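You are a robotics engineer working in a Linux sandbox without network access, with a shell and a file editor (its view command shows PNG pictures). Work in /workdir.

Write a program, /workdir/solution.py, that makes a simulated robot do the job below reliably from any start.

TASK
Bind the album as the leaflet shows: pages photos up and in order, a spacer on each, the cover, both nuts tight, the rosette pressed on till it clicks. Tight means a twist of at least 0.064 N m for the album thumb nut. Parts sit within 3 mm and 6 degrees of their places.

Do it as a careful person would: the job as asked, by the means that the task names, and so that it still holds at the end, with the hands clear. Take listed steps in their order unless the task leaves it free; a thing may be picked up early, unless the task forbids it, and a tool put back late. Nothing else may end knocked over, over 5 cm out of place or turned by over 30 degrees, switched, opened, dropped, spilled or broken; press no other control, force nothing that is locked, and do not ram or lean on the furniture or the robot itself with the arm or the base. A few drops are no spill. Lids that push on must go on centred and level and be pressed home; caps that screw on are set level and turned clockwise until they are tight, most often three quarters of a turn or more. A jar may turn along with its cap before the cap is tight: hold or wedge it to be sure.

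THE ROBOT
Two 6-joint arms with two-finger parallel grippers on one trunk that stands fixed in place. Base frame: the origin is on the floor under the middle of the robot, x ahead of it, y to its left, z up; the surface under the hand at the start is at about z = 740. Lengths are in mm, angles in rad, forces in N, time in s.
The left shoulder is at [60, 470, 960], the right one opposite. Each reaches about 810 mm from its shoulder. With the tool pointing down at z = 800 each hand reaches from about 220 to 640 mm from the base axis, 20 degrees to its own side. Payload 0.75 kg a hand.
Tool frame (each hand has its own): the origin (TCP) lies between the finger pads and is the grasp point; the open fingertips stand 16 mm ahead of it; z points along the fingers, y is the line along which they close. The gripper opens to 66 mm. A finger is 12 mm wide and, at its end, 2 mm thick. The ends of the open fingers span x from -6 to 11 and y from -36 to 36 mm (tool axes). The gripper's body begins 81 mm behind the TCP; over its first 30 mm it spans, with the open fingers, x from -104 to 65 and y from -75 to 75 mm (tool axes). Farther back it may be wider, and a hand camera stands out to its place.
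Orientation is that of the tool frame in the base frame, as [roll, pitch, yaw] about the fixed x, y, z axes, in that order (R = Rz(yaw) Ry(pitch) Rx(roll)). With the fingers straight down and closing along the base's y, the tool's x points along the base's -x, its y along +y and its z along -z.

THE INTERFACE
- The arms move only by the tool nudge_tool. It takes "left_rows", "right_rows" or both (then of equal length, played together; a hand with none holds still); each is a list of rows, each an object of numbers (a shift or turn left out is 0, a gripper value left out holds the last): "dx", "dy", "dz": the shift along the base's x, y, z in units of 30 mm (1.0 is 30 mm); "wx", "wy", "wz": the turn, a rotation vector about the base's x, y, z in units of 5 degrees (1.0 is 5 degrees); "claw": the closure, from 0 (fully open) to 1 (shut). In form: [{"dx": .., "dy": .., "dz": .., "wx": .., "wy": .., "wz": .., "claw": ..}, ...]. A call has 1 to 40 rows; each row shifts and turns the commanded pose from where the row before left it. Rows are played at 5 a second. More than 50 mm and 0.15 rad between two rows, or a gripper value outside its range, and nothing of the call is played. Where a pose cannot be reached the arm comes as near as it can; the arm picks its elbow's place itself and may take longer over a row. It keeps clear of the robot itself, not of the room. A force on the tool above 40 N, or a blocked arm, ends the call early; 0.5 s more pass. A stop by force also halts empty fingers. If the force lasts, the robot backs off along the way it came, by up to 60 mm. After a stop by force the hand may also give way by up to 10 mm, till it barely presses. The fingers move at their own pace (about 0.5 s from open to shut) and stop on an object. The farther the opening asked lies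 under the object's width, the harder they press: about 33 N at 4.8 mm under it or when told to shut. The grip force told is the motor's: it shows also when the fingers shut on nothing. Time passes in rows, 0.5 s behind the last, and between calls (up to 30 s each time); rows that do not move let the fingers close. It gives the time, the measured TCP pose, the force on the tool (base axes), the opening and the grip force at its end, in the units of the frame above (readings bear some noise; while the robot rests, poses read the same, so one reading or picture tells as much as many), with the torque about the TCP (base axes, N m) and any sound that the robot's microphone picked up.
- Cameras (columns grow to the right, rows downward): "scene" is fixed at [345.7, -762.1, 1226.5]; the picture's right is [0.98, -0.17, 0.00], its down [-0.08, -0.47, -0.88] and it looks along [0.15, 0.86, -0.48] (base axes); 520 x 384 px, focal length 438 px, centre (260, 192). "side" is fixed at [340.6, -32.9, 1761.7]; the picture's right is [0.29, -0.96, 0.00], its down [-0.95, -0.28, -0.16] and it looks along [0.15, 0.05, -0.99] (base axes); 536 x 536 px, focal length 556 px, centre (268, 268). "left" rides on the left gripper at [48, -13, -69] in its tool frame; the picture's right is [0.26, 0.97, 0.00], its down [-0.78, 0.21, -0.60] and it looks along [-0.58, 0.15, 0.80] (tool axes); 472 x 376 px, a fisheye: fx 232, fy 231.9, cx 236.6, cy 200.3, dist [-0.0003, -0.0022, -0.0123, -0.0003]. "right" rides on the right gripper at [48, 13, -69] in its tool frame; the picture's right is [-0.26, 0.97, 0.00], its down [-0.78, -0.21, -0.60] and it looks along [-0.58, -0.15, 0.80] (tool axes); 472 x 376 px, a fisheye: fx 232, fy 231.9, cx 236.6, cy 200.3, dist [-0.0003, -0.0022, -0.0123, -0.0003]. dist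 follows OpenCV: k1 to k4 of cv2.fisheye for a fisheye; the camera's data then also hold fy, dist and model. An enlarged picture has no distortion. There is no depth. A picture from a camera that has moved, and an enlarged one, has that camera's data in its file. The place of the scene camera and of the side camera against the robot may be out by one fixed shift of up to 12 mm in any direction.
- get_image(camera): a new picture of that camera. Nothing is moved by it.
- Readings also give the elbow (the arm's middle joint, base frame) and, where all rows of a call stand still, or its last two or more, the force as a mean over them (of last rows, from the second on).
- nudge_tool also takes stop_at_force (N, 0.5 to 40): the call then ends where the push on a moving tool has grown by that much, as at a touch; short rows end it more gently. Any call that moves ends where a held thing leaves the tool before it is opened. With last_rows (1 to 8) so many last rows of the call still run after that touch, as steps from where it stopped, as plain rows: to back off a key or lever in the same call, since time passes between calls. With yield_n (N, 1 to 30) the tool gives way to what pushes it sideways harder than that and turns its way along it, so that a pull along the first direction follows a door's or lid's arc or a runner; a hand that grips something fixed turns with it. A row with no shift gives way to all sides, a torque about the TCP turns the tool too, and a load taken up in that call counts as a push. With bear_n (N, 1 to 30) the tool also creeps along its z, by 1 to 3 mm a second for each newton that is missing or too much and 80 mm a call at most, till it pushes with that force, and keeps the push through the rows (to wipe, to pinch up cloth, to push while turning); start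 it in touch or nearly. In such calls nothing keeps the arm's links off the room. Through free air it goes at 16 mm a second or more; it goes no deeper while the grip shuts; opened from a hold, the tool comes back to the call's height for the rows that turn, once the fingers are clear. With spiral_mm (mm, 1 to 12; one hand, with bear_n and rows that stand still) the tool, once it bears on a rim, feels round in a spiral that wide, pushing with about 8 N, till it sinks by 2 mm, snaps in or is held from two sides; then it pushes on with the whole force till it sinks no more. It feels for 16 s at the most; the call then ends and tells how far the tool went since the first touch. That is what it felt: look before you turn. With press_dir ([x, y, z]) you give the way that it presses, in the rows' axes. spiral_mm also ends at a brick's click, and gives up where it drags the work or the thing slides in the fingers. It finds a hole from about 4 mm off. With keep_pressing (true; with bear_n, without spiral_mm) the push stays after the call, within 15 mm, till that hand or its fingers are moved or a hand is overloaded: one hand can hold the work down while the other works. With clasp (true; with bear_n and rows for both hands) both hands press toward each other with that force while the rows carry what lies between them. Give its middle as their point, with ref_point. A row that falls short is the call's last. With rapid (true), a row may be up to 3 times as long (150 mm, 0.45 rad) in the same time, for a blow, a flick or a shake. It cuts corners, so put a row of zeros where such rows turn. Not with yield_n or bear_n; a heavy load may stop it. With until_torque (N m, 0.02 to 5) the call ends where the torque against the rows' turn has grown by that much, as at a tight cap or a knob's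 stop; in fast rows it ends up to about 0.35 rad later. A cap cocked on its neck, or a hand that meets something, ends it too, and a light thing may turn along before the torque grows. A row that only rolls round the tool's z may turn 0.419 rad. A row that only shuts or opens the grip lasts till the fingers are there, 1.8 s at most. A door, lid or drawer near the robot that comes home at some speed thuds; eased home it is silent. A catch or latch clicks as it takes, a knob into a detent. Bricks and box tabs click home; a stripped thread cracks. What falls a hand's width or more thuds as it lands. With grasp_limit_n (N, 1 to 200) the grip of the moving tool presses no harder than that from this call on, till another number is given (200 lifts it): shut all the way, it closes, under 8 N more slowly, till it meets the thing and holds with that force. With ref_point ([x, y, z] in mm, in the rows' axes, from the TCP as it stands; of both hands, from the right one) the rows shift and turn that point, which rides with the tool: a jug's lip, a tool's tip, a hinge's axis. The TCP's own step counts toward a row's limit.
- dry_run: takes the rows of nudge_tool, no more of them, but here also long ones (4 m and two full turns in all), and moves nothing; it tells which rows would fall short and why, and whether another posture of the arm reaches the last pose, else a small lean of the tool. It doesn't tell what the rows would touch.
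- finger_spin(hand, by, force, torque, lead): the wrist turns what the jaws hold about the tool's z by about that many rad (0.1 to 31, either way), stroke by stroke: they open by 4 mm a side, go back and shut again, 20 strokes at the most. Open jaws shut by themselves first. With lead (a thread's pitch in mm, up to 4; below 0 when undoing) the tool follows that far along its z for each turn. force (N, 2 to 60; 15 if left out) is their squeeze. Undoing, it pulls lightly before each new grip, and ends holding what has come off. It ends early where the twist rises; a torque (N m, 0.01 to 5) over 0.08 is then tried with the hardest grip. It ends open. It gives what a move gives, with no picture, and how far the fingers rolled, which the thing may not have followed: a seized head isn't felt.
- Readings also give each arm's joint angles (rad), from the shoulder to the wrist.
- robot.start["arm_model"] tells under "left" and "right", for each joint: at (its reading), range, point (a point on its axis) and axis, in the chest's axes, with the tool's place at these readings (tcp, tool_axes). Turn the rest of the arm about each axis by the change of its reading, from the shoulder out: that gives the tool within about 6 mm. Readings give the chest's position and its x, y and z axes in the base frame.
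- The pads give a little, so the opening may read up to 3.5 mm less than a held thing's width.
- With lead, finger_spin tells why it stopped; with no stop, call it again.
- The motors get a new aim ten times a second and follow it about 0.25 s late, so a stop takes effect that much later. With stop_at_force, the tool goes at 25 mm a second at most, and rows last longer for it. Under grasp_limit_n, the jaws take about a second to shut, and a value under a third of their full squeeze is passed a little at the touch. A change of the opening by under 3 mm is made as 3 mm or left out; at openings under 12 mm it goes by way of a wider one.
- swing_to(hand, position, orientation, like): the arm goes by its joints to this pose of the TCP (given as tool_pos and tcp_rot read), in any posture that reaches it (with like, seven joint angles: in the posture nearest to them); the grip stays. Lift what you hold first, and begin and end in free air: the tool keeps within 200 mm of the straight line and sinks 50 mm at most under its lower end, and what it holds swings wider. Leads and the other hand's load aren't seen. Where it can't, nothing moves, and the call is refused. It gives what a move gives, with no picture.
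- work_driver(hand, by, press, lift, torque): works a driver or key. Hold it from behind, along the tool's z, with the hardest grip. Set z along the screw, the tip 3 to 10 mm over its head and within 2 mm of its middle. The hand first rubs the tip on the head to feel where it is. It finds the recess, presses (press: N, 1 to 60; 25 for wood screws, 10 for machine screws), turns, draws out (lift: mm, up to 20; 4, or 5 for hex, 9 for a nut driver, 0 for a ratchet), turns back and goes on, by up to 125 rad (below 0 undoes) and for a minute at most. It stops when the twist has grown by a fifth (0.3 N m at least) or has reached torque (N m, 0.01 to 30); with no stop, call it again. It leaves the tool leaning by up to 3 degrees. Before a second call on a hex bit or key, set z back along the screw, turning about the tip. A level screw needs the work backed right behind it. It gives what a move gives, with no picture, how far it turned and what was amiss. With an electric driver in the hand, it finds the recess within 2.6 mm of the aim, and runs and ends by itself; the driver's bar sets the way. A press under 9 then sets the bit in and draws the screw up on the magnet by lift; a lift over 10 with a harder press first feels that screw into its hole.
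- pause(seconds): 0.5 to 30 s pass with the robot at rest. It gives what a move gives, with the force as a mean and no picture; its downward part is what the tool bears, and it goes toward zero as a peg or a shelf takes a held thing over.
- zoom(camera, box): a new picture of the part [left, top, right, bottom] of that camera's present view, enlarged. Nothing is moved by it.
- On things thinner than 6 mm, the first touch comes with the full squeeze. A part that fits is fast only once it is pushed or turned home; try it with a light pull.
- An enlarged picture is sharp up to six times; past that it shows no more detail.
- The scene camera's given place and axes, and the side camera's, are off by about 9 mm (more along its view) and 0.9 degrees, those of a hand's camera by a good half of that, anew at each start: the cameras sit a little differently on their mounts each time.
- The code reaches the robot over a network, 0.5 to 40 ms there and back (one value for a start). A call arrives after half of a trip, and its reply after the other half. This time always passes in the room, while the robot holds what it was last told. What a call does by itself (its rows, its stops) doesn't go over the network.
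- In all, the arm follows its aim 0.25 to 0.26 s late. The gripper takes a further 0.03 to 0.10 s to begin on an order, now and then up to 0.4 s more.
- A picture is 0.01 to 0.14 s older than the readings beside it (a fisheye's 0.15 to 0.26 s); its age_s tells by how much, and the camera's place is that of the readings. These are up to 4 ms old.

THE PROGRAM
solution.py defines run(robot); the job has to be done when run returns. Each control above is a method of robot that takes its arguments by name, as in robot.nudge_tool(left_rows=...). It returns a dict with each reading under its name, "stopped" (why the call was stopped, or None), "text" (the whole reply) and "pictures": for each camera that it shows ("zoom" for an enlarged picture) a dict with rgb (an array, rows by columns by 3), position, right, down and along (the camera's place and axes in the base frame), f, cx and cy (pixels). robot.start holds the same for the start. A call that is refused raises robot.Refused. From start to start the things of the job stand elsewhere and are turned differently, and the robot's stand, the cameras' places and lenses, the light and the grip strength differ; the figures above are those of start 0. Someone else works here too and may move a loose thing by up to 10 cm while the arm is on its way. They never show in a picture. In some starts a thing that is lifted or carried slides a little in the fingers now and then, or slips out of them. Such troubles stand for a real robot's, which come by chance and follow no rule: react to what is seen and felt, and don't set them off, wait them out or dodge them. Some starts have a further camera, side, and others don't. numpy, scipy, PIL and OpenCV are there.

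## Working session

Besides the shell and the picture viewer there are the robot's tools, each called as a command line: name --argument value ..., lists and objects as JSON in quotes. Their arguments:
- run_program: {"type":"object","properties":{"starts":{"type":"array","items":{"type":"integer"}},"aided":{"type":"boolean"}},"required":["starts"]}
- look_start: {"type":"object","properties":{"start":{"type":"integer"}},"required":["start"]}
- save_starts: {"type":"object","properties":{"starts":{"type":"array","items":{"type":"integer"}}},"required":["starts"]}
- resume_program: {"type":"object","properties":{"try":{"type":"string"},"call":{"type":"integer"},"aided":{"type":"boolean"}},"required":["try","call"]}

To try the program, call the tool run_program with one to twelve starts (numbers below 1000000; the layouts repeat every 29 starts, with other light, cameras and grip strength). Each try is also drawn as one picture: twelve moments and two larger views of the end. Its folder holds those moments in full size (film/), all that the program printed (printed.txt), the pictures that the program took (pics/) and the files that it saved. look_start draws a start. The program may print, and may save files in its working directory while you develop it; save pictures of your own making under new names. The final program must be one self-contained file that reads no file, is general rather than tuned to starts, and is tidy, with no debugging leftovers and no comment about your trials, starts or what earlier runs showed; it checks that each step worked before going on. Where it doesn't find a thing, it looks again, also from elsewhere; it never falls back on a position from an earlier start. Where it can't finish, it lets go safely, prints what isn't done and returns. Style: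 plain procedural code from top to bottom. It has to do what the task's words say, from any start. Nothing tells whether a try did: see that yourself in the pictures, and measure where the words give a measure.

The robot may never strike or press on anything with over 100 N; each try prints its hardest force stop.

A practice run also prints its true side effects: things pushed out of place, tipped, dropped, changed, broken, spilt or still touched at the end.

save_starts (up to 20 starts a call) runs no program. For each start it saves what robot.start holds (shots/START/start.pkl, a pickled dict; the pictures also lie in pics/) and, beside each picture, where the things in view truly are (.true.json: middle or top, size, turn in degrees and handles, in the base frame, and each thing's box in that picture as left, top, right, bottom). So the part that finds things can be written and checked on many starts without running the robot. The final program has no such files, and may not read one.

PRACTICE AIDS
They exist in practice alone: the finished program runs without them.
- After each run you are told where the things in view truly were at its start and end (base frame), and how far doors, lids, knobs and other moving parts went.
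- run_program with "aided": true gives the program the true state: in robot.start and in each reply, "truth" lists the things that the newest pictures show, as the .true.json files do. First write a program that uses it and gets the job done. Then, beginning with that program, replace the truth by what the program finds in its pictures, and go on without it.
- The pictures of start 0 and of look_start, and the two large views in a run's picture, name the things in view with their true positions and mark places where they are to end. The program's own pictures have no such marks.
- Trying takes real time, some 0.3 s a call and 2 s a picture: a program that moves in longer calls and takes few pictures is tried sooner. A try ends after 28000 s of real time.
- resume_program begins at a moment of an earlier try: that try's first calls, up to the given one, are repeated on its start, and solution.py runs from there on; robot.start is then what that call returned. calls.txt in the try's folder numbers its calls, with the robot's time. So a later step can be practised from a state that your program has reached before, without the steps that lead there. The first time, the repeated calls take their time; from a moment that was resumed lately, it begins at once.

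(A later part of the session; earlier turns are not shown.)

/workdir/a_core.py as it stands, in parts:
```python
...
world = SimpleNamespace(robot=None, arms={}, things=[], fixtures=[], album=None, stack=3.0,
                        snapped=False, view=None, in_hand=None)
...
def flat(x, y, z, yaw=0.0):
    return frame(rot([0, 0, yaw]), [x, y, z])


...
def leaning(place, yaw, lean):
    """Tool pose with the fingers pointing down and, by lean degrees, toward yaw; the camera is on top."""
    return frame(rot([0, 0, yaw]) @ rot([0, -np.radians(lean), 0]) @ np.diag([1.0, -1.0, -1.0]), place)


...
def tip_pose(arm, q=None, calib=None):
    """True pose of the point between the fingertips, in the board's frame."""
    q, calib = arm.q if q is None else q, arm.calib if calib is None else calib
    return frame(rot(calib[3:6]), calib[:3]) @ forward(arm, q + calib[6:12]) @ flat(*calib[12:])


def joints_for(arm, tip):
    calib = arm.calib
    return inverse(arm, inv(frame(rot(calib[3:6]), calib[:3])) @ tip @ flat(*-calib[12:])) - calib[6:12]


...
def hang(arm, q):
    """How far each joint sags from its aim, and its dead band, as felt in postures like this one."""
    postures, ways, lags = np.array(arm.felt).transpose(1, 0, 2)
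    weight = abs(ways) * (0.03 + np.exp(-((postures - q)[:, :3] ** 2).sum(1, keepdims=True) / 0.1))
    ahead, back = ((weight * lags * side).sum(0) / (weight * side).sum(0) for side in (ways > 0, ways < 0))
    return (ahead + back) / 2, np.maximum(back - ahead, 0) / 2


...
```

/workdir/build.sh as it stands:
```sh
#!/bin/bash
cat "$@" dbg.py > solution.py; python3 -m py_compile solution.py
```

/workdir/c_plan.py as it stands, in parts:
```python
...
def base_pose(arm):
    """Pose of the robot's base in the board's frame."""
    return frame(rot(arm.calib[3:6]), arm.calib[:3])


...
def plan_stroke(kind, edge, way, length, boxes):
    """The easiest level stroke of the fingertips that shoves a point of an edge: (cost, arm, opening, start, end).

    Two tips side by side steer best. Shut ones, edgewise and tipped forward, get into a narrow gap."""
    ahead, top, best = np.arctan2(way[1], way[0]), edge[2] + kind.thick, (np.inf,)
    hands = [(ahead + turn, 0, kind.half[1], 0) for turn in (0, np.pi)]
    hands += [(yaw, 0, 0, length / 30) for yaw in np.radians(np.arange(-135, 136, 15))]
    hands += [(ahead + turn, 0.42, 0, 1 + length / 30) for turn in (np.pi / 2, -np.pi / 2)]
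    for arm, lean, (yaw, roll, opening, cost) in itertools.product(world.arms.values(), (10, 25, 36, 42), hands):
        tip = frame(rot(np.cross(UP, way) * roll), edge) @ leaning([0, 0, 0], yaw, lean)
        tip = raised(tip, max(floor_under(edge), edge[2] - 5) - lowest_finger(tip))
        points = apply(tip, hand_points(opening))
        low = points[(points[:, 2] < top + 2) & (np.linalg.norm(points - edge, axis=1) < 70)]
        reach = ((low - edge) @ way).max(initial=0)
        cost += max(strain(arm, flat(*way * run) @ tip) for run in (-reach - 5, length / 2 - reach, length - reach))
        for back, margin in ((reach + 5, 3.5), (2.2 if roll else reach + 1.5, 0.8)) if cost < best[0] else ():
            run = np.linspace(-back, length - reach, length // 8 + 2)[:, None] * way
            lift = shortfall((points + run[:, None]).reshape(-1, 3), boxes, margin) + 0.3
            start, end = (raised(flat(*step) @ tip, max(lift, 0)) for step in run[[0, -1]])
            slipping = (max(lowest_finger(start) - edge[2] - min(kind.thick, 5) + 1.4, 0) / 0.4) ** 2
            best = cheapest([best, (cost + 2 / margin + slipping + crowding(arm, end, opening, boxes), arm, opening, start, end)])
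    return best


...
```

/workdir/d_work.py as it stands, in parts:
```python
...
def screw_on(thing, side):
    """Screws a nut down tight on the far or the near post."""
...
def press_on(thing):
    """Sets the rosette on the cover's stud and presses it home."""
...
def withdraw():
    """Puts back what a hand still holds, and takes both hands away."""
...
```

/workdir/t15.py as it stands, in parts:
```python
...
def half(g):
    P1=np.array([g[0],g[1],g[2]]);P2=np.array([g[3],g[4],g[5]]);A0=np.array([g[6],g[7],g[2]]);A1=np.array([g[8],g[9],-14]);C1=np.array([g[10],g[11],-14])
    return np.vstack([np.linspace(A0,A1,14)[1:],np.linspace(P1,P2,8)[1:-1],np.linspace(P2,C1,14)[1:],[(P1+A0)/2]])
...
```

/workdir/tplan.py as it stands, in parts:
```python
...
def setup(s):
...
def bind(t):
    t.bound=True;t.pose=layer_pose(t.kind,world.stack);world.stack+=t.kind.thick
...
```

```bash
cd /workdir && sed -i 's/(ahead + turn, 0.42, 0,/(ahead + turn, 0.55, 0,/' c_plan.py && (timeout 550 python3 t69.py 0 > /tmp/a.txt 2>&1 & timeout 550 python3 t69.py 1 > /tmp/b.txt 2>&1; wait; cat /tmp/a.txt /tmp/b.txt | grep -E "sp |adjacent|beside2"); for s in 0 2 4 6 8; do echo == $s; grep -E "INJECTED|held thing|SHOVE|PINCH|RUB|CHECKPOINT|Stopped|pick .* [0-9]\.[0-9]$|pick .* [23][0-9]\.[0-9]$|call [0-9]+ " runs/036_start$s/printed.txt | awk '/CHECKPOINT prepare/{f=1} f' | cut -c1-120 | grep -v -e "^CHECKPOINT stack_up"; done
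```

```text
5 spacer 15 sp jig take 41.7 hind 35.5 | shove 6.5 right 0 [ 27.9 -31.8   4.3] [ 27.2 -42.6   4.3] [ 0.45  0.44 -0.77] -18.0 7.2
16 spacer 20 sp flat take 95.0 hind 90.0 | shove 9.7 right 0 [ 18.5 -33.    2.8] [ 16.8 -49.3   2.8] [ 0.47  0.43 -0.77] -20.0 8.0
1 spacer 20 sp jig near take 1.2 hind 0.0 | shove 4.2 left 0 [-78.7 -26.8   2.4] [-78.7 -43.8   2.4] [ 0.3  -0.3  -0.91] -45.0 9.0
5 spacer 25 beside2 take 27.8 hind 25.2 | shove 5.4 left 0 [ 0.  36.8  2.8] [ 0.  41.2  2.8] [ 0.42 -0.47 -0.77] 14.0 7.1
5 blue page 23 adjacent take 26.0 hind 20.0 | shove 6.2 right 0 [  0.  -36.3   2.8] [  0.  -44.4   2.8] [ 0.42  0.47 -0.77] -14.0 6.2
16 spacer 20 sp jig take 59.0 hind 52.0 | shove 7.3 right 0 [ 36.3 -34.6   5.8] [ 35.2 -46.5   5.8] [ 0.46  0.44 -0.77] -19.0 7.4
0 spacer 25 beside2 take 27.5 hind 25.2 | shove 5.7 left 0 [ 0.  36.8  1.8] [ 0.  42.9  1.8] [-0.17 -0.51 -0.84] 175.0 9.9
0 blue page 23 adjacent take 26.5 hind 20.0 | shove 6.0 right 0 [  0.  -36.3   1.8] [  0.  -43.1   1.8] [ 0.17  0.51 -0.84] -5.0 6.9
5 blue page 23 adjacent take 30.9 hind 28.9 | shove 6.3 left 0 [ 0.  36.3  2.8] [ 0.  44.4  2.8] [ 0.42 -0.47 -0.77] 14.0 6.4
== 0
CHECKPOINT prepare call 41 real 78
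  INJECTED DROP red page stack 3.0 [18. 22. 54.]
  INJECTED DROP spacer stack 10.0 [-45. -31.  25.]
  INJECTED DROP pink page stack 18.0 [ 5.  6. 55.]
  pick pink page [  0.1   0.7  -0.6  -3.3   1.7 -11.5] [ -0.2   0.8  -0.9  -2.6   2.6 -11.7] 0.0
  SHOVE 3.8 left 0 [-50.4  55.1  19.2] [-50.4  26.1  19.2] -30.0
  INJECTED DROP spacer stack 20.0 [-42. -32.  34.]
  INJECTED DROP front cover stack 28.0 [-1. -1. 59.]
== 2
CHECKPOINT prepare call 69 real 124
  INJECTED DROP spacer stack 5.0 [ 12. -33.  44.]
  SHOVE 4.0 right 0 [-43.6 -56.6   8.7] [-42.7 -27.7   8.7] 0.0
  pick spacer [-1.5  0.5 -0.8 -6.8  9.   1.5] [ -1.5  -2.5  -3.9 -15.9  14.6  -6. ] 0.0
  SHOVE 2.6 right 0 [-34.9 -48.2   7.4] [-35.3 -31.2   7.4] 15.0
  RUB [  1.1  -1.1  -0.1  -2.3 -10.1  -4.5]
  RUB [ 0.3 -1.3 -0.2  1.3 -5.  -4.5]
  RUB [ 0.7 -2.1  0.  -1.3 -7.2 -7.8]
  INJECTED DROP green page stack 13.0 [-1. -1. 59.]
  INJECTED DROP spacer stack 20.0 [  46. -207.   34.]
  INJECTED DROP spacer stack 25.0 [ 4. 14. 60.]
  SHOVE 2.5 left 0 [-48.   33.2  27.4] [-48.7  16.2  27.4] -30.0
  SHOVE 2.5 right 0 [-48.1  35.6  28.2] [-47.8  18.6  28.2] 30.0
  INJECTED DROP front cover stack 28.0 [ 2.  0. 61.]
== 4
CHECKPOINT prepare call 44 real 82
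  INJECTED DROP red page stack 3.0 [ 0.  2. 61.]
  PINCH 1.7 left [-223.    5.   19.]
   [call 125 nudge_tool] stopped in row 12 (left hand): the held thing left the tool; the commanded pose is now the meas
  INJECTED DROP spacer stack 5.0 [-8.  8. 43.]
  pick spacer [-0.2 -1.1  0.   2.6  1.   0.6] [-2.3 -2.  -0.9  2.7  7.4 -0.7] 0.0
  SHOVE 2.9 left 0 [-63.6  30.8   6.2] [-63.6  13.8   6.2] 15.0
  INJECTED DROP cream page stack 8.0 [ 7. 71. 53.]
  INJECTED DROP spacer stack 15.0 [-50. -51.  25.]
  INJECTED DROP pink page stack 18.0 [102. 117.  23.]
   [call 385 nudge_tool] stopped in row 11 (left hand): the held thing left the tool; the commanded pose is now the meas
  pick pink page [-0.1 -0.7 -1.2  2.8 -0.  -5.6] [-0.7  0.9 -1.6  4.3  5.   2.6] 27.0
  INJECTED DROP spacer stack 20.0 [-36. -36.  32.]
  INJECTED DROP blue page stack 23.0 [ 1.  5. 60.]
  RUB [ 1.2 -1.1 -0.3  3.1 -3.8  0.7]
  INJECTED DROP front cover stack 28.0 [ 0. -1. 62.]
== 6
CHECKPOINT prepare call 44 real 78
  INJECTED DROP cream page stack 8.0 [ -7. 121.  26.]
  pick cream page [-0.2  0.3 -0.2 -0.6 -1.7 -5.3] [-0.6  2.4 -0.8  6.3  1.4 -2.3] 27.0
  pick cream page [ -0.5   1.9  -0.6  -7.4  -5.4 -14.3] [  0.3   1.5  -0.4 -12.8 -11.9  -9.1] 34.1
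  SHOVE 1.0 left 28.0 [-61.2 174.5   8.2] [-61.1 145.5   8.2] 90.0
   [call 150 nudge_tool] stopped in row 1 (left hand): the held thing left the tool; the commanded pose is now the measu
  pick cream page [  0.3   1.3  -0.4  -5.4  -8.6 -13.2] [-0.3  1.1 -0.7 -8.9 -7.7 -7.7] 26.0
  INJECTED DROP spacer stack 10.0 [-23. -12.  47.]
  pick spacer [-0.7  0.1 -0.4  0.9  2.6  1.9] [-0.4  0.1 -0.4  3.8  0.1 -2.3] 0.0
  SHOVE 2.4 left 8.0 [-101.1  -17.2   15.4] [-84.2 -15.6  15.4] 6.0
  INJECTED DROP green page stack 13.0 [ 1.  3. 60.]
   [call 328 nudge_tool] stopped in row 13 (left hand): the held thing left the tool; the commanded pose is now the meas
  INJECTED DROP spacer stack 15.0 [-15.   1.  47.]
  INJECTED DROP front cover stack 28.0 [ 23. -19.  53.]
== 8
CHECKPOINT prepare call 44 real 74
  INJECTED DROP cream page stack 8.0 [ 8. 69. 54.]
  pick cream page [-0.9 -0.1 -1.1  6.6  3.1 -1.8] [-2.2  1.2 -3.   6.8  8.1  3.4] 27.1
  INJECTED DROP spacer stack 10.0 [ -38. -159.   20.]
   [call 224 nudge_tool] stopped in row 18 (left hand): the held thing left the tool; the commanded pose is now the meas
  INJECTED DROP spacer stack 20.0 [-2. 16. 55.]
   [call 356 nudge_tool] stopped in row 10 (left hand): the held thing left the tool; the commanded pose is now the meas
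  RUB [ 1.2 -0.6 -0.3  4.2 -0.8 -2.7]
  INJECTED DROP blue page stack 23.0 [19. 46. 56.]
  SHOVE 8.9 left 0 [-107.7   46.7    1.2] [-90.7  46.6   1.2] -15.0
  SHOVE 8.5 left 0 [-94.2  49.1   2.4] [20.8 48.2  2.4] -15.0
   [call 439 nudge_tool] stopped in row 9 (left hand): the held thing left the tool; the commanded pose is now the measu
  INJECTED DROP front cover stack 28.0 [  0. -25.  48.]
  SHOVE 2.7 left 29.0 [-54.9  -5.9  30.4] [-55.3 -50.9  30.4] -90.0
  SHOVE 13.5 left 0 [ 29.7 -56.4   2.4] [-110.3  -56.3    2.4] -30.0
```

```bash
cd /workdir && sed -i 's/points\[(points\[:, 2\] < top + 2) \&/points[(points[:, 2] < top + 0.5) \&/' c_plan.py && cat > t70.py <<'E'
import tplan
from tplan import *
G=tplan.__dict__
REC=[(0,0,{})]
S=SimpleNamespace(rows=0,calls=0)
def play(arm,aims,openings,**kw):
    assert len(aims)==len(openings),(len(aims),len(openings))
    arm.aim=aims[-1]; arm.q=aims[-1]+hang(arm,aims[-1])[0]; S.rows+=len(aims); S.calls+=1
    o=[x for x in openings if x is not None]
    if o: arm.opening=max(o[-1],17 if o[-1]<12 else 0)
    if kw.get('x') is None and sys._getframe(1).f_code.co_name=='press': world.snapped=True
    return {'stopped':None,arm.name+'_torque':[0,0,0.0],arm.name+'_force':[0,0,0],'clock':0}
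def swing(arm,q): arm.aim=q;arm.q=q+hang(arm,q)[0];arm.sure=True
def grip(arm,o,limit=200): arm.opening=o if o>0 else 2*CUR.kind.half[1]-1
def look(arm): return SimpleNamespace(tip=tip_pose(arm))
def measure_hold(arm,t): return True
def sight(v,t): return True
def find_brass(v,p): return p,0.9
def refine(view,kind,g,*a):
    j=sys._getframe(2).f_locals['job']
    return [(flat(*j.post[:2],max(36-0.8*j.turns,31)),1)]
G.update(REC=REC,play=play,swing=swing,grip=grip,look=look,measure_hold=measure_hold,sight=sight,find_brass=find_brass,refine=refine,nut_truth=lambda r:'')
setup(int(sys.argv[1]))
for a in world.arms.values(): swing(a,joints_for(a,base_pose(a)@leaning([320,a.side*290,856],0,5)));a.opening=66;a.seen_at=a.q
for t in world.things[1:12]: bind(t)
for t,side in zip(world.things[12:14],(1,-1)):
    CUR=t; screw_on(t,side); print('ROWS',S)
CUR=world.things[14]; press_on(CUR); withdraw()
E
timeout 500 python3 t70.py 0 2>&1 | cut -c1-150 | awk 'NR<25 || /ROWS|plan|press|Error|line/' 
```

```text
  plan nut 15.5 right [31, 0, 0, -2.5] 0.0 (array([-125.,  -74.,    0.]), np.float64(0.0)) hind 0.0
Traceback (most recent call last):
  File "/workdir/t70.py", line 27, in <module>
    CUR=t; screw_on(t,side); print('ROWS',S)
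           ~~~~~~~~^^^^^^^^
  File "<string>", line 600, in screw_on
  File "<string>", line 324, in fetch
  File "<string>", line 173, in pick
  File "<string>", line 21, in look_from
  File "<string>", line 15, in call_up
  File "<string>", line 7, in park
  File "<string>", line 318, in travel
  File "<string>", line 225, in follow
  File "<string>", line 181, in play
AttributeError: 'NoneType' object has no attribute 'nudge_tool'
```

```bash
cd /workdir && sed -i 's/^G.update(\(.*\))$/import lib\nfor g in (G,lib.__dict__): g.update(\1)/' t70.py && timeout 500 python3 t70.py 0 2>&1 | cut -c1-150 | awk 'NR<25 || /ROWS|plan|press|Error|line/'
```

```text
  plan nut 15.5 right [31, 0, 0, -2.5] 0.0 (array([-125.,  -74.,    0.]), np.float64(0.0)) hind 0.0
  pick nut [ 0.   0.  -0.  -5.8  5.1 -3.6] [ 0.   0.  -0.  -5.8  5.1 -3.6] 17.0
  release [ 0.   0.   1.   1.6 -0.9  1. ]
  plan nut 9.5 left [31, 0, 0, -2.5] -8.0 None hind 0.0
  pick nut [ 0.  -0.  -0.   2.4  1.3  1.3] [ 0.  -0.  -0.   2.4  1.3  1.3] 17.0
  post 0.9 [0. 0. 0.] 21
  above [-0.1 -0.1 13.   0.   0.   0. ]
  above [-0.1 -0.1  6.   0.   0.   0. ]
  in [-0.   0.  -4.   0.7  0.6  0.5]
  started [ 1.03  0.55 -0.26] 
  nut 1 [0. 0.] 36.0 [-560.  -50.] 
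   shut [-2.4 -0.5 -7.1] 17  turn 60.0 [1.7 1.1 7.2] -0.0 0 
   shut [-1.2 -0.3 -3.6] 17  turn 60.0 [1.2 0.8 8.9] -0.0 0 
   shut [-0.7 -0.2 -1.8] 17  turn 60.0 [0.8 0.6 9.7] -0.0 0 
   shut [-0.4 -0.1 -0.9] 17  turn 60.0 [ 0.5  0.4 10.1] -0.0 0 
   shut [-0.2 -0.1 -0.4] 17  turn 60.0 [ 0.3  0.2 10.4] -0.0 0 
  nut 1 [0. 0.] 35.3 [-560.  -50.] 
   shut [-0.2 -0.1 -0.2] 17  turn 60.0 [ 0.2  0.1 10.5] -0.0 0 
   shut [-0.1 -0.1 -0.1] 17  turn 60.0 [ 0.1  0.1 10.5] -0.0 0 
   shut [-0.1 -0.1 -0.1] 17  turn 60.0 [ 0.1  0.  10.5] -0.0 0 
   shut [-0.1 -0.1 -0. ] 17  turn 60.0 [ 0.   0.  10.6] -0.0 0 
   shut [-0.1 -0.1 -0. ] 17  turn 60.0 [ 0.   0.  10.6] -0.0 0 
  nut 1 [0. 0.] 34.7 [-560.  -50.] 
   shut [-0.1 -0.1 -0. ] 17  turn 60.0 [-0.  0. 13.] -0.0 0 
ROWS namespace(rows=2109, calls=124)
  plan nut 12.6 right [31, 0, 0, -2.5] -30.0 (array([-125.,  -74.,    0.]), np.float64(0.0)) hind 0.0
  plan nut 6.5 left [31, 0, 0, -2.5] -8.0 None hind 0.0
ROWS namespace(rows=4186, calls=214)
  plan rosette 0.1 right [31, 0, 0, -1.5] 0.0 None hind 0.0
  press 8 [0, 0, 0] [ -8.3  -6.2 -22.  -25.6  44.1  -8.4] 
```

```bash
cd /workdir && cat > e6.py <<'E'


DROPS = {'page': 0.15, 'spacer': 0.2, 'cover': 0.3, 'nut': 0.4, 'rosette': 0.5}
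NEAR = 0.65
E
./build.sh a_core.py b_see.py c_plan.py d_work.py e6.py
```

```text
(no output)
```

run_program --starts '[3,27,6,23,5,8,13,0,9]' --aided true

```text
start 3: the program ran to its end; ended at 1703 s after 732 calls; force stops 0; side effects: none; picture: runs/037_start3/film.png
truly, at the start (base frame, mm): red album page middle [635.0, 245.0, 755.0], turned -90.0 degrees; spacer strip middle [480.0, -150.0, 754.0], turned -90.0 degrees; cream album page middle [480.0, 155.0, 755.0], turned -90.0 degrees; spacer strip middle [480.0, -198.0, 754.0], turned -90.0 degrees; green album page middle [480.0, 335.0, 755.0], turned -90.0 degrees; spacer strip middle [480.0, -246.0, 754.0], turned -90.0 degrees; pink album page middle [635.0, 155.0, 755.0], turned -90.0 degrees; spacer strip middle [480.0, -294.0, 754.0], turned -90.0 degrees; blue album page middle [480.0, 245.0, 755.0], turned -90.0 degrees; spacer strip middle [480.0, -342.0, 754.0], turned -90.0 degrees; album front cover middle [635.0, -155.0, 757.0], turned -90.0 degrees; album thumb nut middle [598.0, -347.0, 752.0], turned 124.0 degrees; album thumb nut middle [332.0, -427.0, 746.0], turned -164.0 degrees; red rosette middle [698.0, -246.0, 752.0], turned 28.0 degrees; album back cover middle [505.0, 0.0, 765.0], turned -90.0 degrees; brown project board middle [560.0, 0.0, 746.0], turned -90.0 degrees
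truly, at the end (base frame, mm): red album page middle [470.0, -2.0, 751.0], turned -90.0 degrees; spacer strip middle [470.0, 18.0, 752.0], turned -90.0 degrees; cream album page middle [470.0, -2.0, 756.0], turned -90.0 degrees; spacer strip middle [470.0, 18.0, 757.0], turned -90.0 degrees; green album page middle [470.0, -2.0, 761.0], turned -90.0 degrees; spacer strip middle [470.0, 18.0, 762.0], turned -90.0 degrees; pink album page middle [470.0, -2.0, 766.0], turned -90.0 degrees; spacer strip middle [470.0, 18.0, 767.0], turned -90.0 degrees; blue album page middle [470.0, -1.0, 771.0], turned -90.0 degrees; spacer strip middle [470.0, 18.0, 772.0], turned -90.0 degrees; album front cover middle [470.0, -1.0, 778.0], turned -90.0 degrees; album thumb nut middle [510.0, 19.0, 783.0], turned -142.0 degrees; album thumb nut middle [332.0, -427.0, 746.0], turned -164.0 degrees; red rosette middle [667.0, -247.0, 752.0], turned 28.0 degrees; album back cover middle [470.0, -1.0, 765.0], turned -90.0 degrees; brown project board middle [525.0, -1.0, 746.0], turned -90.0 degrees
 7.03 0.44 31.3 0.131 [ 2.  0. -5. -3.  2.  1.] [ 4. -4.  0.]
   shut [ 0.4 -0.4  0.2] 16.8  turn 31.0 [-0.3  1.1 -1.1] 0.02 1446.2 [511  19 783] -142 0 | [471  -1 765] -90 0 |
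   shut [0.1 0.3 0.4] 16.8  turn 31.0 [-0.1  1.6 -1.6] 0.07 1451.8 [511  19 783] -142 0 | [471  -1 765] -90 0 |
   shut [-0.7  0.6 -0.1] 16.8  turn 32.0 [-0.8  1.7 -1.2] 0.1 1457.2 [510  19 783] -142 0 | [470  -1 765] -90 0 |
   shut [-1.   0.2 -1. ] 16.8  turn 32.0 [-0.3  2.4 -0.4] 0.07 1462.8 [510  19 783] -142 0 | [470  -1 765] -90 0 |
  nut 1.0 [-0.  0.] 31.2 [-514.6    1.3] [510  19 783] -142 0 | [470  -1 765] -90 0 |
  tight? 7.38 0.19 31.3 0.136 [ 1. -0. -4. -2.  1.  2.] [ 4. -4.  0.]
CHECKPOINT screw_on nut call 611 real 3969
  plan nut 10.3 left [31, 0, 0, -2.5] 15.0 None hind 2.6
  sight nut 0.67 [ 4.1 -0.5  3.  -6.7  1.5  0. ]
  LOOK FOR nut [-119.  -27.   32.]
  locate right 563 0.83 0.18 [ 2.7 -2.3  2.2 -6.1 -8.  -1.6]
Stopped: not found: nut
Not done: nut, rosette
calls 732 real 4157 18:22 19:32 
............................................................................................................................................................................................................................................................................................................................................................................................................................................................................................................................................................................................................................................................................................................................................................................................................................................................................................................................................................................................................................................................................................................................................................................................................................................................................................................................................................................................................................................................................................................................................................

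start 27: the program ran to its end; ended at 2239 s after 866 calls; force stops 0; side effects: none; picture: runs/037_start27/film.png
truly, at the start (base frame, mm): red album page middle [635.0, 295.0, 755.0], turned -90.0 degrees; spacer strip middle [480.0, -100.0, 754.0], turned -90.0 degrees; cream album page middle [480.0, 205.0, 755.0], turned -90.0 degrees; spacer strip middle [480.0, -148.0, 754.0], turned -90.0 degrees; green album page middle [480.0, 385.0, 755.0], turned -90.0 degrees; spacer strip middle [480.0, -196.0, 754.0], turned -90.0 degrees; pink album page middle [635.0, 205.0, 755.0], turned -90.0 degrees; spacer strip middle [480.0, -244.0, 754.0], turned -90.0 degrees; blue album page middle [480.0, 295.0, 755.0], turned -90.0 degrees; spacer strip middle [480.0, -292.0, 754.0], turned -90.0 degrees; album front cover middle [635.0, -105.0, 757.0], turned -90.0 degrees; album thumb nut middle [435.0, -371.0, 746.0], turned -177.0 degrees; album thumb nut middle [392.0, -288.0, 748.0], turned 143.0 degrees; red rosette middle [633.0, -298.0, 752.0], turned -24.0 degrees; album back cover middle [505.0, 50.0, 765.0], turned -90.0 degrees; brown project board middle [560.0, 50.0, 746.0], turned -90.0 degrees
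truly, at the end (base frame, mm): red album page middle [492.0, 57.0, 751.0], turned -91.0 degrees; spacer strip middle [492.0, 77.0, 752.0], turned -91.0 degrees; cream album page middle [492.0, 57.0, 756.0], turned -91.0 degrees; spacer strip middle [492.0, 77.0, 757.0], turned -91.0 degrees; green album page middle [492.0, 57.0, 761.0], turned -91.0 degrees; spacer strip middle [492.0, 77.0, 762.0], turned -91.0 degrees; pink album page middle [492.0, 57.0, 766.0], turned -91.0 degrees; spacer strip middle [492.0, 77.0, 767.0], turned -91.0 degrees; blue album page middle [492.0, 57.0, 771.0], turned -91.0 degrees; spacer strip middle [493.0, 77.0, 772.0], turned -91.0 degrees; album front cover middle [492.0, 57.0, 778.0], turned -91.0 degrees; album thumb nut middle [453.0, 77.0, 783.0], turned -44.0 degrees; album thumb nut middle [533.0, 76.0, 783.0], turned -171.0 degrees; red rosette middle [492.0, 48.0, 783.0], turned 38.0 degrees; album back cover middle [493.0, 56.0, 765.0], turned -91.0 degrees; brown project board middle [548.0, 56.0, 746.0], turned -90.0 degrees
 -0.5   2.5 -24.4 -17.2   0. ]
  pick rosette [ 0.3  0.1 -0.5  0.7  0.1  0.9] [-0.9 -1.2 -1.4 -5.8  5.4  1.3] 29.0
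  hold 0.88 [ 1.6  1.   0.1 -0.9  0.3  0. ] 29.0
  stud 0.8 [0.  0.4 5. ]
  above [ 0.4 -1.4 11.6 -3.3  1.7 -6.4]
  above [-0.1 -0.6  5.4  0.3  2.6  1.6]
  hold 0.86 [ 0.1 -0.2  0.1  0.5  1.   0. ] 29.0
  hold 0.83 [-0.2 -0.2  0.1  0.   0.9  0. ] 29.0
  in [ 0.2  0.3 -2.9  1.  -4.2  3.7]
  above [ 0.6 -1.2 12.2 -4.4  0.5  0.7]
  above [ 0.1 -0.2  4.2 -0.1  2.1  1.8]
  hold 0.72 [-0.1 -0.1  0.1 -3.4 -0.1  0. ] 29.0
  hold 0.8 [ 0.1  0.1  0.1 -1.  -0.   0. ] 29.0
  in [-0.3  0.4 -3.6  0.1  1.3 -3.1]
  touch [ 0.5 -0.1  2.4 -0.7 -3.2 -3.1]
   [call 857 nudge_tool] heard: snap
  press 8 [1.2, 0.2, 6.9] [-1.6 -0.2  0.5  2.1 11.2 -2. ] [453  77 783] -44 0 | [533  76 783] -171 0 | [492  48 782] 38 0 | [493  56 765] -91 0 |
  sight rosette 1.0 [ -0.3  -0.4   1.3 -23.7  -3.8   0. ]
CHECKPOINT press_on rosette call 862 real 5648
The album is bound.
calls 866 real 5653 18:22 19:56 
............................................................................................................................................................................................................................................................................................................................................................................................................................................................................................................................................................................................................................................................................................................................................................................................................................................................................................................................................................................................................................................................................................................................................................................................................................................................................................................................................................................................................................................................................................................................................................

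start 6: the program ran to its end; ended at 1313 s after 529 calls; force stops 0; side effects: none; picture: runs/037_start6/film.png
truly, at the start (base frame, mm): red album page middle [635.0, 295.0, 755.0], turned -90.0 degrees; spacer strip middle [480.0, -100.0, 754.0], turned -90.0 degrees; cream album page middle [480.0, 205.0, 755.0], turned -90.0 degrees; spacer strip middle [480.0, -148.0, 754.0], turned -90.0 degrees; green album page middle [480.0, 385.0, 755.0], turned -90.0 degrees; spacer strip middle [480.0, -196.0, 754.0], turned -90.0 degrees; pink album page middle [635.0, 205.0, 755.0], turned -90.0 degrees; spacer strip middle [480.0, -244.0, 754.0], turned -90.0 degrees; blue album page middle [480.0, 295.0, 755.0], turned -90.0 degrees; spacer strip middle [480.0, -292.0, 754.0], turned -90.0 degrees; album front cover middle [635.0, -105.0, 757.0], turned -90.0 degrees; album thumb nut middle [571.0, -181.0, 752.0], turned -81.0 degrees; album thumb nut middle [554.0, -358.0, 746.0], turned -99.0 degrees; red rosette middle [729.0, -190.0, 750.0], turned -102.0 degrees; album back cover middle [505.0, 50.0, 765.0], turned -90.0 degrees; brown project board middle [560.0, 50.0, 746.0], turned -90.0 degrees
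truly, at the end (base frame, mm): red album page middle [542.0, 0.0, 756.0], turned -90.0 degrees; spacer strip middle [543.0, 19.0, 759.0], turned -90.0 degrees; cream album page middle [542.0, -2.0, 760.0], turned -90.0 degrees; spacer strip middle [542.0, 18.0, 764.0], turned -90.0 degrees; green album page middle [542.0, -2.0, 765.0], turned -90.0 degrees; spacer strip middle [542.0, 17.0, 769.0], turned -90.0 degrees; pink album page middle [542.0, -3.0, 770.0], turned -90.0 degrees; spacer strip middle [542.0, 16.0, 774.0], turned -90.0 degrees; blue album page middle [542.0, -4.0, 775.0], turned -90.0 degrees; spacer strip middle [542.0, 16.0, 779.0], turned -90.0 degrees; album front cover middle [543.0, -5.0, 782.0], turned -90.0 degrees; album thumb nut middle [582.0, 14.0, 795.0], turned -77.0 degrees; album thumb nut middle [554.0, -358.0, 746.0], turned -99.0 degrees; red rosette middle [729.0, -190.0, 750.0], turned -102.0 degrees; brown project board middle [560.0, 50.0, 746.0], turned -90.0 degrees; grey basket middle [560.0, -550.0, 780.0], turned 180.0 degrees
 0.   0. ]
  LOOK FOR nut [ 25. -45.  34.]
  found nut True 1.0 [ 22.5 -36.5  35.9] [ 23. -36.   0.] [0. 0.] T [ 22 -36  49] y13 t8 | T [  -6 -408    0] y-9 t0 |
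  plan nut 17.3 left [31, 0, 0, -2.5] -30.0 None hind 4.7
  fallen? 638.125 [7.1 7.2] 0.01 [ 0.94 -0.34] [-0.7 -4. ]
  sight nut 0.46 [-5.  -3.1  6.1 -2.7 -3.3  0. ]
  sight nut 0.42 [  0.6 -10.7  -4.5   0.6   2.4   0. ]
  sight nut 0.42 [-1.9  0.4  0.7  0.9  0.5  0. ]
  sight nut 0.33 [ 0.   0.4  0.5 -0.2 -0.2  0. ]
  LOOK FOR nut [ 24. -36.  38.]
  found nut True 1.0 [ 22.4 -37.1  38.2] [ 23.1 -39.8   0. ] [-0.  0.] T [ 22 -36  49] y13 t8 | T [  -6 -408    0] y-9 t0 |
  plan nut 17.7 left [31, 0, 0, -2.5] -30.0 None hind 4.2
  SHOVE 13.5 right 0 [ 14.3 -55.1   6.3] [ 22.8 -40.4   6.3] 60.0
  fallen? 228.375 [3.7 5.2] 0.23 [ 0.06 -1.  ] [ 5.8 17.4]
  plan nut inf right [0, 0, 0, -2] -87.0 None hind 24.5
  NO SHOVE 680.5189946174424
Stopped: the nut is out of reach
Not done: nut, nut, rosette
calls 529 real 2315 18:22 19:01 
............................................................................................................................................................................................................................................................................................................................................................................................................................................................................................................................................................................................................................................................................................................................................................................................................................................................................................................................................................................................................................................................................................................................................................................................................................................................................................................................................................................................................................................................................................................................................................

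start 23: the program ran to its end; ended at 2442 s after 936 calls; force stops 0; side effects: none; picture: runs/037_start23/film.png
truly, at the start (base frame, mm): red album page middle [635.0, 245.0, 755.0], turned -90.0 degrees; spacer strip middle [480.0, -150.0, 754.0], turned -90.0 degrees; cream album page middle [480.0, 155.0, 755.0], turned -90.0 degrees; spacer strip middle [480.0, -198.0, 754.0], turned -90.0 degrees; green album page middle [480.0, 335.0, 755.0], turned -90.0 degrees; spacer strip middle [480.0, -246.0, 754.0], turned -90.0 degrees; pink album page middle [635.0, 155.0, 755.0], turned -90.0 degrees; spacer strip middle [480.0, -294.0, 754.0], turned -90.0 degrees; blue album page middle [480.0, 245.0, 755.0], turned -90.0 degrees; spacer strip middle [480.0, -342.0, 754.0], turned -90.0 degrees; album front cover middle [635.0, -155.0, 757.0], turned -90.0 degrees; album thumb nut middle [548.0, -391.0, 746.0], turned 138.0 degrees; album thumb nut middle [574.0, -347.0, 752.0], turned -153.0 degrees; red rosette middle [639.0, -384.0, 751.0], turned 79.0 degrees; album back cover middle [505.0, 0.0, 765.0], turned -90.0 degrees; brown project board middle [560.0, 0.0, 746.0], turned -90.0 degrees
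truly, at the end (base frame, mm): red album page middle [399.0, 64.0, 751.0], turned 143.0 degrees; spacer strip middle [415.0, 52.0, 752.0], turned 143.0 degrees; cream album page middle [399.0, 64.0, 756.0], turned 143.0 degrees; spacer strip middle [415.0, 51.0, 757.0], turned 143.0 degrees; green album page middle [399.0, 63.0, 761.0], turned 143.0 degrees; spacer strip middle [414.0, 51.0, 762.0], turned 143.0 degrees; pink album page middle [399.0, 63.0, 766.0], turned 143.0 degrees; spacer strip middle [414.0, 50.0, 767.0], turned 143.0 degrees; blue album page middle [398.0, 63.0, 771.0], turned 142.0 degrees; spacer strip middle [414.0, 51.0, 772.0], turned 142.0 degrees; album front cover middle [399.0, 63.0, 778.0], turned 142.0 degrees; album thumb nut middle [390.0, 19.0, 783.0], turned 143.0 degrees; album thumb nut middle [439.0, 83.0, 783.0], turned 81.0 degrees; red rosette middle [635.0, -383.0, 750.0], turned 86.0 degrees; album back cover middle [398.0, 63.0, 765.0], turned 143.0 degrees; brown project board middle [551.0, 5.0, 746.0], turned -90.0 degrees
 0.1   0. ]
  sight nut 0.69 [ 1.3 -0.   1.  -1.1 -0.8  0. ]
  sight nut 0.5 [ -9.3 -16.7  -4.   -6.    6.7   0. ]
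  LOOK FOR nut [-148.   21.   33.]
  found nut False 1.0 [-104.2   85.7    5.3] [-102.6   87.2    0. ] [-0.  1.] T [-161   14   37] y233 t0 | T [-112   78   37] y171 t0 |
  plan nut 7.1 left [25, 0, 0, -2.5] -0.0 None hind 0.0
  fallen? 339.6875 [4.9 5.6] 0.08 [0.13 0.99] [-13.2 -14.8]
  sight nut 0.73 [-13.2 -15.4  -5.    6.9  -6.5  -0. ]
  sight nut 0.69 [-11.9 -14.7   0.2   6.8  -8.8   0. ]
  sight nut 0.63 [-11.1 -14.3   6.2  -5.6  -4.8   0. ]
  sight nut 0.69 [ 1.5 -0.9  2.2 -2.5  4.9  0. ]
  LOOK FOR nut [-102.   88.   36.]
  found nut False 1.0 [-170.4   -1.     2.8] [-173.3   -6.1   -6. ] [-0.  1.] T [-161   14   37] y233 t0 | T [-112   78   37] y171 t0 |
  plan nut 7.1 left [25, 0, 0, -2.5] -0.0 None hind 0.0
  fallen? 195.5625 [3.  5.3] 0.07 [-0.13 -0.99] [ 9.1 18.1]
Stopped: the nut could not be picked up
Not done: nut, rosette
calls 936 real 7826 18:22 20:32 
............................................................................................................................................................................................................................................................................................................................................................................................................................................................................................................................................................................................................................................................................................................................................................................................................................................................................................................................................................................................................................................................................................................................................................................................................................................................................................................................................................................................................................................................................................................................................................

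start 5: the program ran to its end; ended at 2367 s after 991 calls; force stops 0; side effects: none; picture: runs/037_start5/film.png
truly, at the start (base frame, mm): red album page middle [685.0, 245.0, 755.0], turned -90.0 degrees; spacer strip middle [530.0, -150.0, 754.0], turned -90.0 degrees; cream album page middle [530.0, 155.0, 755.0], turned -90.0 degrees; spacer strip middle [530.0, -198.0, 754.0], turned -90.0 degrees; green album page middle [530.0, 335.0, 755.0], turned -90.0 degrees; spacer strip middle [530.0, -246.0, 754.0], turned -90.0 degrees; pink album page middle [685.0, 155.0, 755.0], turned -90.0 degrees; spacer strip middle [530.0, -294.0, 754.0], turned -90.0 degrees; blue album page middle [530.0, 245.0, 755.0], turned -90.0 degrees; spacer strip middle [530.0, -342.0, 754.0], turned -90.0 degrees; album front cover middle [685.0, -155.0, 757.0], turned -90.0 degrees; album thumb nut middle [499.0, -111.0, 752.0], turned -113.0 degrees; album thumb nut middle [388.0, -344.0, 746.0], turned -33.0 degrees; red rosette middle [659.0, -328.0, 752.0], turned -145.0 degrees; album back cover middle [555.0, 0.0, 765.0], turned -90.0 degrees; brown project board middle [610.0, 0.0, 746.0], turned -90.0 degrees
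truly, at the end (base frame, mm): red album page middle [551.0, 3.0, 751.0], turned -91.0 degrees; spacer strip middle [552.0, 23.0, 752.0], turned 89.0 degrees; cream album page middle [551.0, 3.0, 756.0], turned -91.0 degrees; spacer strip middle [552.0, 23.0, 757.0], turned 89.0 degrees; green album page middle [551.0, 3.0, 761.0], turned -91.0 degrees; spacer strip middle [551.0, 23.0, 762.0], turned -91.0 degrees; pink album page middle [551.0, 4.0, 766.0], turned -90.0 degrees; spacer strip middle [552.0, 24.0, 767.0], turned -90.0 degrees; blue album page middle [551.0, 4.0, 771.0], turned -91.0 degrees; spacer strip middle [551.0, 24.0, 772.0], turned -91.0 degrees; album front cover middle [551.0, 3.0, 778.0], turned -90.0 degrees; album thumb nut middle [592.0, 23.0, 783.0], turned -87.0 degrees; album thumb nut middle [512.0, 23.0, 783.0], turned -3.0 degrees; red rosette middle [551.0, -6.0, 783.0], turned -114.0 degrees; album back cover middle [551.0, 3.0, 765.0], turned -91.0 degrees; brown project board middle [607.0, 3.0, 746.0], turned -90.0 degrees
[ 26. 232.  27.]
  found rosette False 1.0 [  50.5 -328.2    0.3] [  50.8 -328.2    0. ] [0. 1.] T [  49 -329    6] y-55 t0 |
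  plan rosette 0.1 right [31, 0, 0, -1.5] 0.0 None hind 0.0
  sight rosette 0.96 [ -1.   -0.1   3.1  -7.6 -21.4   0. ]
  pick rosette [ 0.8  0.8  1.   2.4 -6.6  1.6] [ 0.4  0.5  0.7  1.2 -4.3  0.8] 29.2
  hold 0.85 [ 0.3  0.7  0.1 -0.5 -1.3  0. ] 28.9
  stud 0.86 [1.6 0.8 5. ]
  above [ 0.6 -1.3 12.1  0.   1.3 -1.5]
  above [-0.4 -0.3  5.8 -4.4 -0.5 -2. ]
  hold 0.8 [-0.   0.1  0.1 -2.   1.4  0. ] 28.5
  hold 0.8 [ 0.  -0.2  0.1 -2.   0.3  0. ] 28.5
  in [-0.3 -0.5 -4.5 -2.2  2.8 -2.6]
  touch [ 0.8  1.6  5.9  2.8 -1.1  1.2]
   [call 982 nudge_tool] heard: snap
  press 8 [4.7, 4.7, 8.5] [-0.8  1.5  0.6 17.4 19.1 -6.7] [592  23 783] -87 0 | [512  23 783] -3 0 | [552  -6 782] -114 0 | [551   3 765] -91 0 |
  sight rosette 0.95 [ -1.1  -1.6   2.3 -33.8 -15.8   0. ]
CHECKPOINT press_on rosette call 987 real 6749
The album is bound.
calls 991 real 6754 18:22 20:14 
............................................................................................................................................................................................................................................................................................................................................................................................................................................................................................................................................................................................................................................................................................................................................................................................................................................................................................................................................................................................................................................................................................................................................................................................................................................................................................................................................................................................................................................................................................................................................................

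start 8: the program ran to its end; ended at 2090 s after 803 calls; force stops 0; side effects: none; picture: runs/037_start8/film.png
truly, at the start (base frame, mm): red album page middle [635.0, 345.0, 755.0], turned -90.0 degrees; spacer strip middle [480.0, -50.0, 754.0], turned -90.0 degrees; cream album page middle [480.0, 255.0, 755.0], turned -90.0 degrees; spacer strip middle [480.0, -98.0, 754.0], turned -90.0 degrees; green album page middle [480.0, 435.0, 755.0], turned -90.0 degrees; spacer strip middle [480.0, -146.0, 754.0], turned -90.0 degrees; pink album page middle [635.0, 255.0, 755.0], turned -90.0 degrees; spacer strip middle [480.0, -194.0, 754.0], turned -90.0 degrees; blue album page middle [480.0, 345.0, 755.0], turned -90.0 degrees; spacer strip middle [480.0, -242.0, 754.0], turned -90.0 degrees; album front cover middle [635.0, -55.0, 757.0], turned -90.0 degrees; album thumb nut middle [368.0, 44.0, 746.0], turned 112.0 degrees; album thumb nut middle [586.0, -332.0, 746.0], turned -149.0 degrees; red rosette middle [711.0, -163.0, 752.0], turned 45.0 degrees; album back cover middle [505.0, 100.0, 765.0], turned -90.0 degrees; brown project board middle [560.0, 100.0, 746.0], turned -90.0 degrees
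truly, at the end (base frame, mm): red album page middle [497.0, 102.0, 751.0], turned -90.0 degrees; spacer strip middle [497.0, 122.0, 752.0], turned -90.0 degrees; cream album page middle [497.0, 102.0, 756.0], turned -90.0 degrees; spacer strip middle [497.0, 122.0, 757.0], turned -90.0 degrees; green album page middle [497.0, 102.0, 761.0], turned -90.0 degrees; spacer strip middle [497.0, 122.0, 762.0], turned -90.0 degrees; pink album page middle [497.0, 102.0, 766.0], turned -90.0 degrees; spacer strip middle [497.0, 122.0, 767.0], turned -90.0 degrees; blue album page middle [497.0, 102.0, 771.0], turned -90.0 degrees; spacer strip middle [497.0, 122.0, 772.0], turned -90.0 degrees; album front cover middle [497.0, 102.0, 778.0], turned -89.0 degrees; album thumb nut middle [537.0, 122.0, 783.0], turned 160.0 degrees; album thumb nut middle [457.0, 121.0, 783.0], turned -41.0 degrees; red rosette middle [497.0, 93.0, 783.0], turned 65.0 degrees; album back cover middle [497.0, 102.0, 765.0], turned -89.0 degrees; brown project board middle [553.0, 102.0, 746.0], turned -89.0 degrees
5 0.11 [-3.5 -1.9  0.6  6.6  0.8 -9.2]
  sight rosette 1.0 [ 1.8 -1.6  0.9 12.8 11.4  0. ]
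  pick rosette [ 0.9 -1.7  0.7 -2.2  2.7 -4.3] [ 1.1 -1.6  0.5 -3.2  1.8 -3.5] 29.4
  hold 0.86 [-0.8  0.1 -0.1 -2.3  3.8 -0. ] 29.2
  stud 0.87 [-0.6  0.6  5. ]
  above [-1.4 -1.4 10.  -9.   2.2  2. ]
  above [-0.2  0.4  6.9  3.9 -2.4 -0.2]
  hold 0.98 [-0.3 -0.  -0.  -7.  10.1 -0. ] 28.8
  hold 0.94 [ 0.1 -0.1 -0.1 -5.2  3.8  0. ] 28.8
  in [ 0.9 -0.7 -4.9 -7.1 -2.5 -0.5]
  touch [-0.1  1.4  3.1  6.5 -5.   5.3]
  press 8 [-1.0, -0.7, 7.6] [-1.4  0.4  1.8  4.   7.3  4.7] [537 122 783] 160 0 | [457 121 783] -41 0 | [497  93 783] 65 2 | [497 102 765] -89 0 |
   [call 794 nudge_tool] heard: snap
  press 13 [-0.5, -1.5, 12.5] [-1.6  0.2  1.3  2.1  9.2  2.2] [537 122 783] 160 0 | [457 121 783] -41 0 | [497  92 782] 65 1 | [497 102 765] -89 0 |
  sight rosette 1.0 [ -0.1  -0.8   2.3  12.6 -14.    0. ]
CHECKPOINT press_on rosette call 799 real 5921
The album is bound.
calls 803 real 5926 18:22 20:01 
....................................................................................................................................................................................................................................................................................................................................................................................................................................................................................................................................................................................................................................................................................................................................................................................................................................................................................................................................................................................................................................................................................................................................................................................................................................................................................................................................................................................................................................................................................................................................................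........

start 13: the program ran to its end; ended at 2836 s after 1151 calls; force stops 0; side effects: none; picture: runs/037_start13/film.png
truly, at the start (base frame, mm): red album page middle [635.0, 195.0, 755.0], turned -90.0 degrees; spacer strip middle [480.0, -200.0, 754.0], turned -90.0 degrees; cream album page middle [480.0, 105.0, 755.0], turned -90.0 degrees; spacer strip middle [480.0, -248.0, 754.0], turned -90.0 degrees; green album page middle [480.0, 285.0, 755.0], turned -90.0 degrees; spacer strip middle [480.0, -296.0, 754.0], turned -90.0 degrees; pink album page middle [635.0, 105.0, 755.0], turned -90.0 degrees; spacer strip middle [480.0, -344.0, 754.0], turned -90.0 degrees; blue album page middle [480.0, 195.0, 755.0], turned -90.0 degrees; spacer strip middle [480.0, -392.0, 754.0], turned -90.0 degrees; album front cover middle [635.0, -205.0, 757.0], turned -90.0 degrees; album thumb nut middle [410.0, -440.0, 746.0], turned -148.0 degrees; album thumb nut middle [449.0, -111.0, 752.0], turned -70.0 degrees; red rosette middle [670.0, -361.0, 752.0], turned 165.0 degrees; album back cover middle [505.0, -50.0, 765.0], turned -90.0 degrees; brown project board middle [560.0, -50.0, 746.0], turned -90.0 degrees
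truly, at the end (base frame, mm): red album page middle [486.0, -65.0, 751.0], turned -88.0 degrees; spacer strip middle [486.0, -45.0, 752.0], turned -88.0 degrees; cream album page middle [486.0, -65.0, 756.0], turned -88.0 degrees; spacer strip middle [486.0, -45.0, 757.0], turned -88.0 degrees; green album page middle [486.0, -65.0, 761.0], turned -88.0 degrees; spacer strip middle [486.0, -45.0, 762.0], turned -88.0 degrees; pink album page middle [486.0, -65.0, 766.0], turned -88.0 degrees; spacer strip middle [485.0, -45.0, 767.0], turned -88.0 degrees; blue album page middle [486.0, -64.0, 771.0], turned -89.0 degrees; spacer strip middle [486.0, -44.0, 772.0], turned -89.0 degrees; album front cover middle [486.0, -63.0, 778.0], turned -89.0 degrees; album thumb nut middle [446.0, -45.0, 783.0], turned 26.0 degrees; album thumb nut middle [526.0, -43.0, 783.0], turned 22.0 degrees; red rosette middle [486.0, -72.0, 783.0], turned 162.0 degrees; album back cover middle [487.0, -64.0, 765.0], turned -89.0 degrees; brown project board middle [542.0, -62.0, 746.0], turned -89.0 degrees
 [  58. -184.   24.]
  found rosette False 1.0 [  56.6 -181.7    3.9] [  56.7 -181.4    0. ] [0. 3.] T [  61 -181   10] y256 t17 |
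  plan rosette 0.0 right [31, 0, 0, -1.5] 0.0 None hind 0.0
  sight rosette 1.0 [ 0.2 -0.7  1.7 -5.3 27.7 -0. ]
  pick rosette [-0.6  0.7 -1.1  0.2  4.3  6.6] [-0.4  0.  -1.1  0.8  3.   0.2] 29.0
  hold 0.97 [ 0.  -0.2 -0.   4.2  3.4 -0. ] 29.0
  stud 0.89 [0.4 0.  5. ]
  above [ 1.2 -0.2 13.5  1.  -1.9  1.1]
  above [-0.6  1.1  5.9  2.1  0.3  0.3]
  hold 0.98 [-0.   0.1 -0.   2.3  2.8 -0. ] 29.0
  hold 0.97 [-0.  -0.   0.   5.6  0.9 -0. ] 29.0
  in [ 0.5 -1.7 -6.2  0.1  3.9 -4.5]
  touch [ 0.8  0.7  2.2 -0.5  0.1  1.9]
   [call 1142 nudge_tool] heard: snap
  press 8 [4.4, 2.0, 9.8] [ -0.2  -0.1   0.6  23.4  18.7 -26. ] [446 -45 783] 26 0 | [526 -43 783] 22 0 | [486 -73 782] 162 0 | [487 -64 765] -89 0 |
  sight rosette 1.0 [-1.   0.   3.8 -9.   9.8 -0. ]
CHECKPOINT press_on rosette call 1147 real 7447
The album is bound.
calls 1151 real 7452 18:22 20:26 
............................................................................................................................................................................................................................................................................................................................................................................................................................................................................................................................................................................................................................................................................................................................................................................................................................................................................................................................................................................................................................................................................................................................................................................................................................................................................................................................................................................................................................................................................................................................................................

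start 0: the program ran to its end; ended at 2007 s after 753 calls; force stops 0; side effects: none; picture: runs/037_start0/film.png
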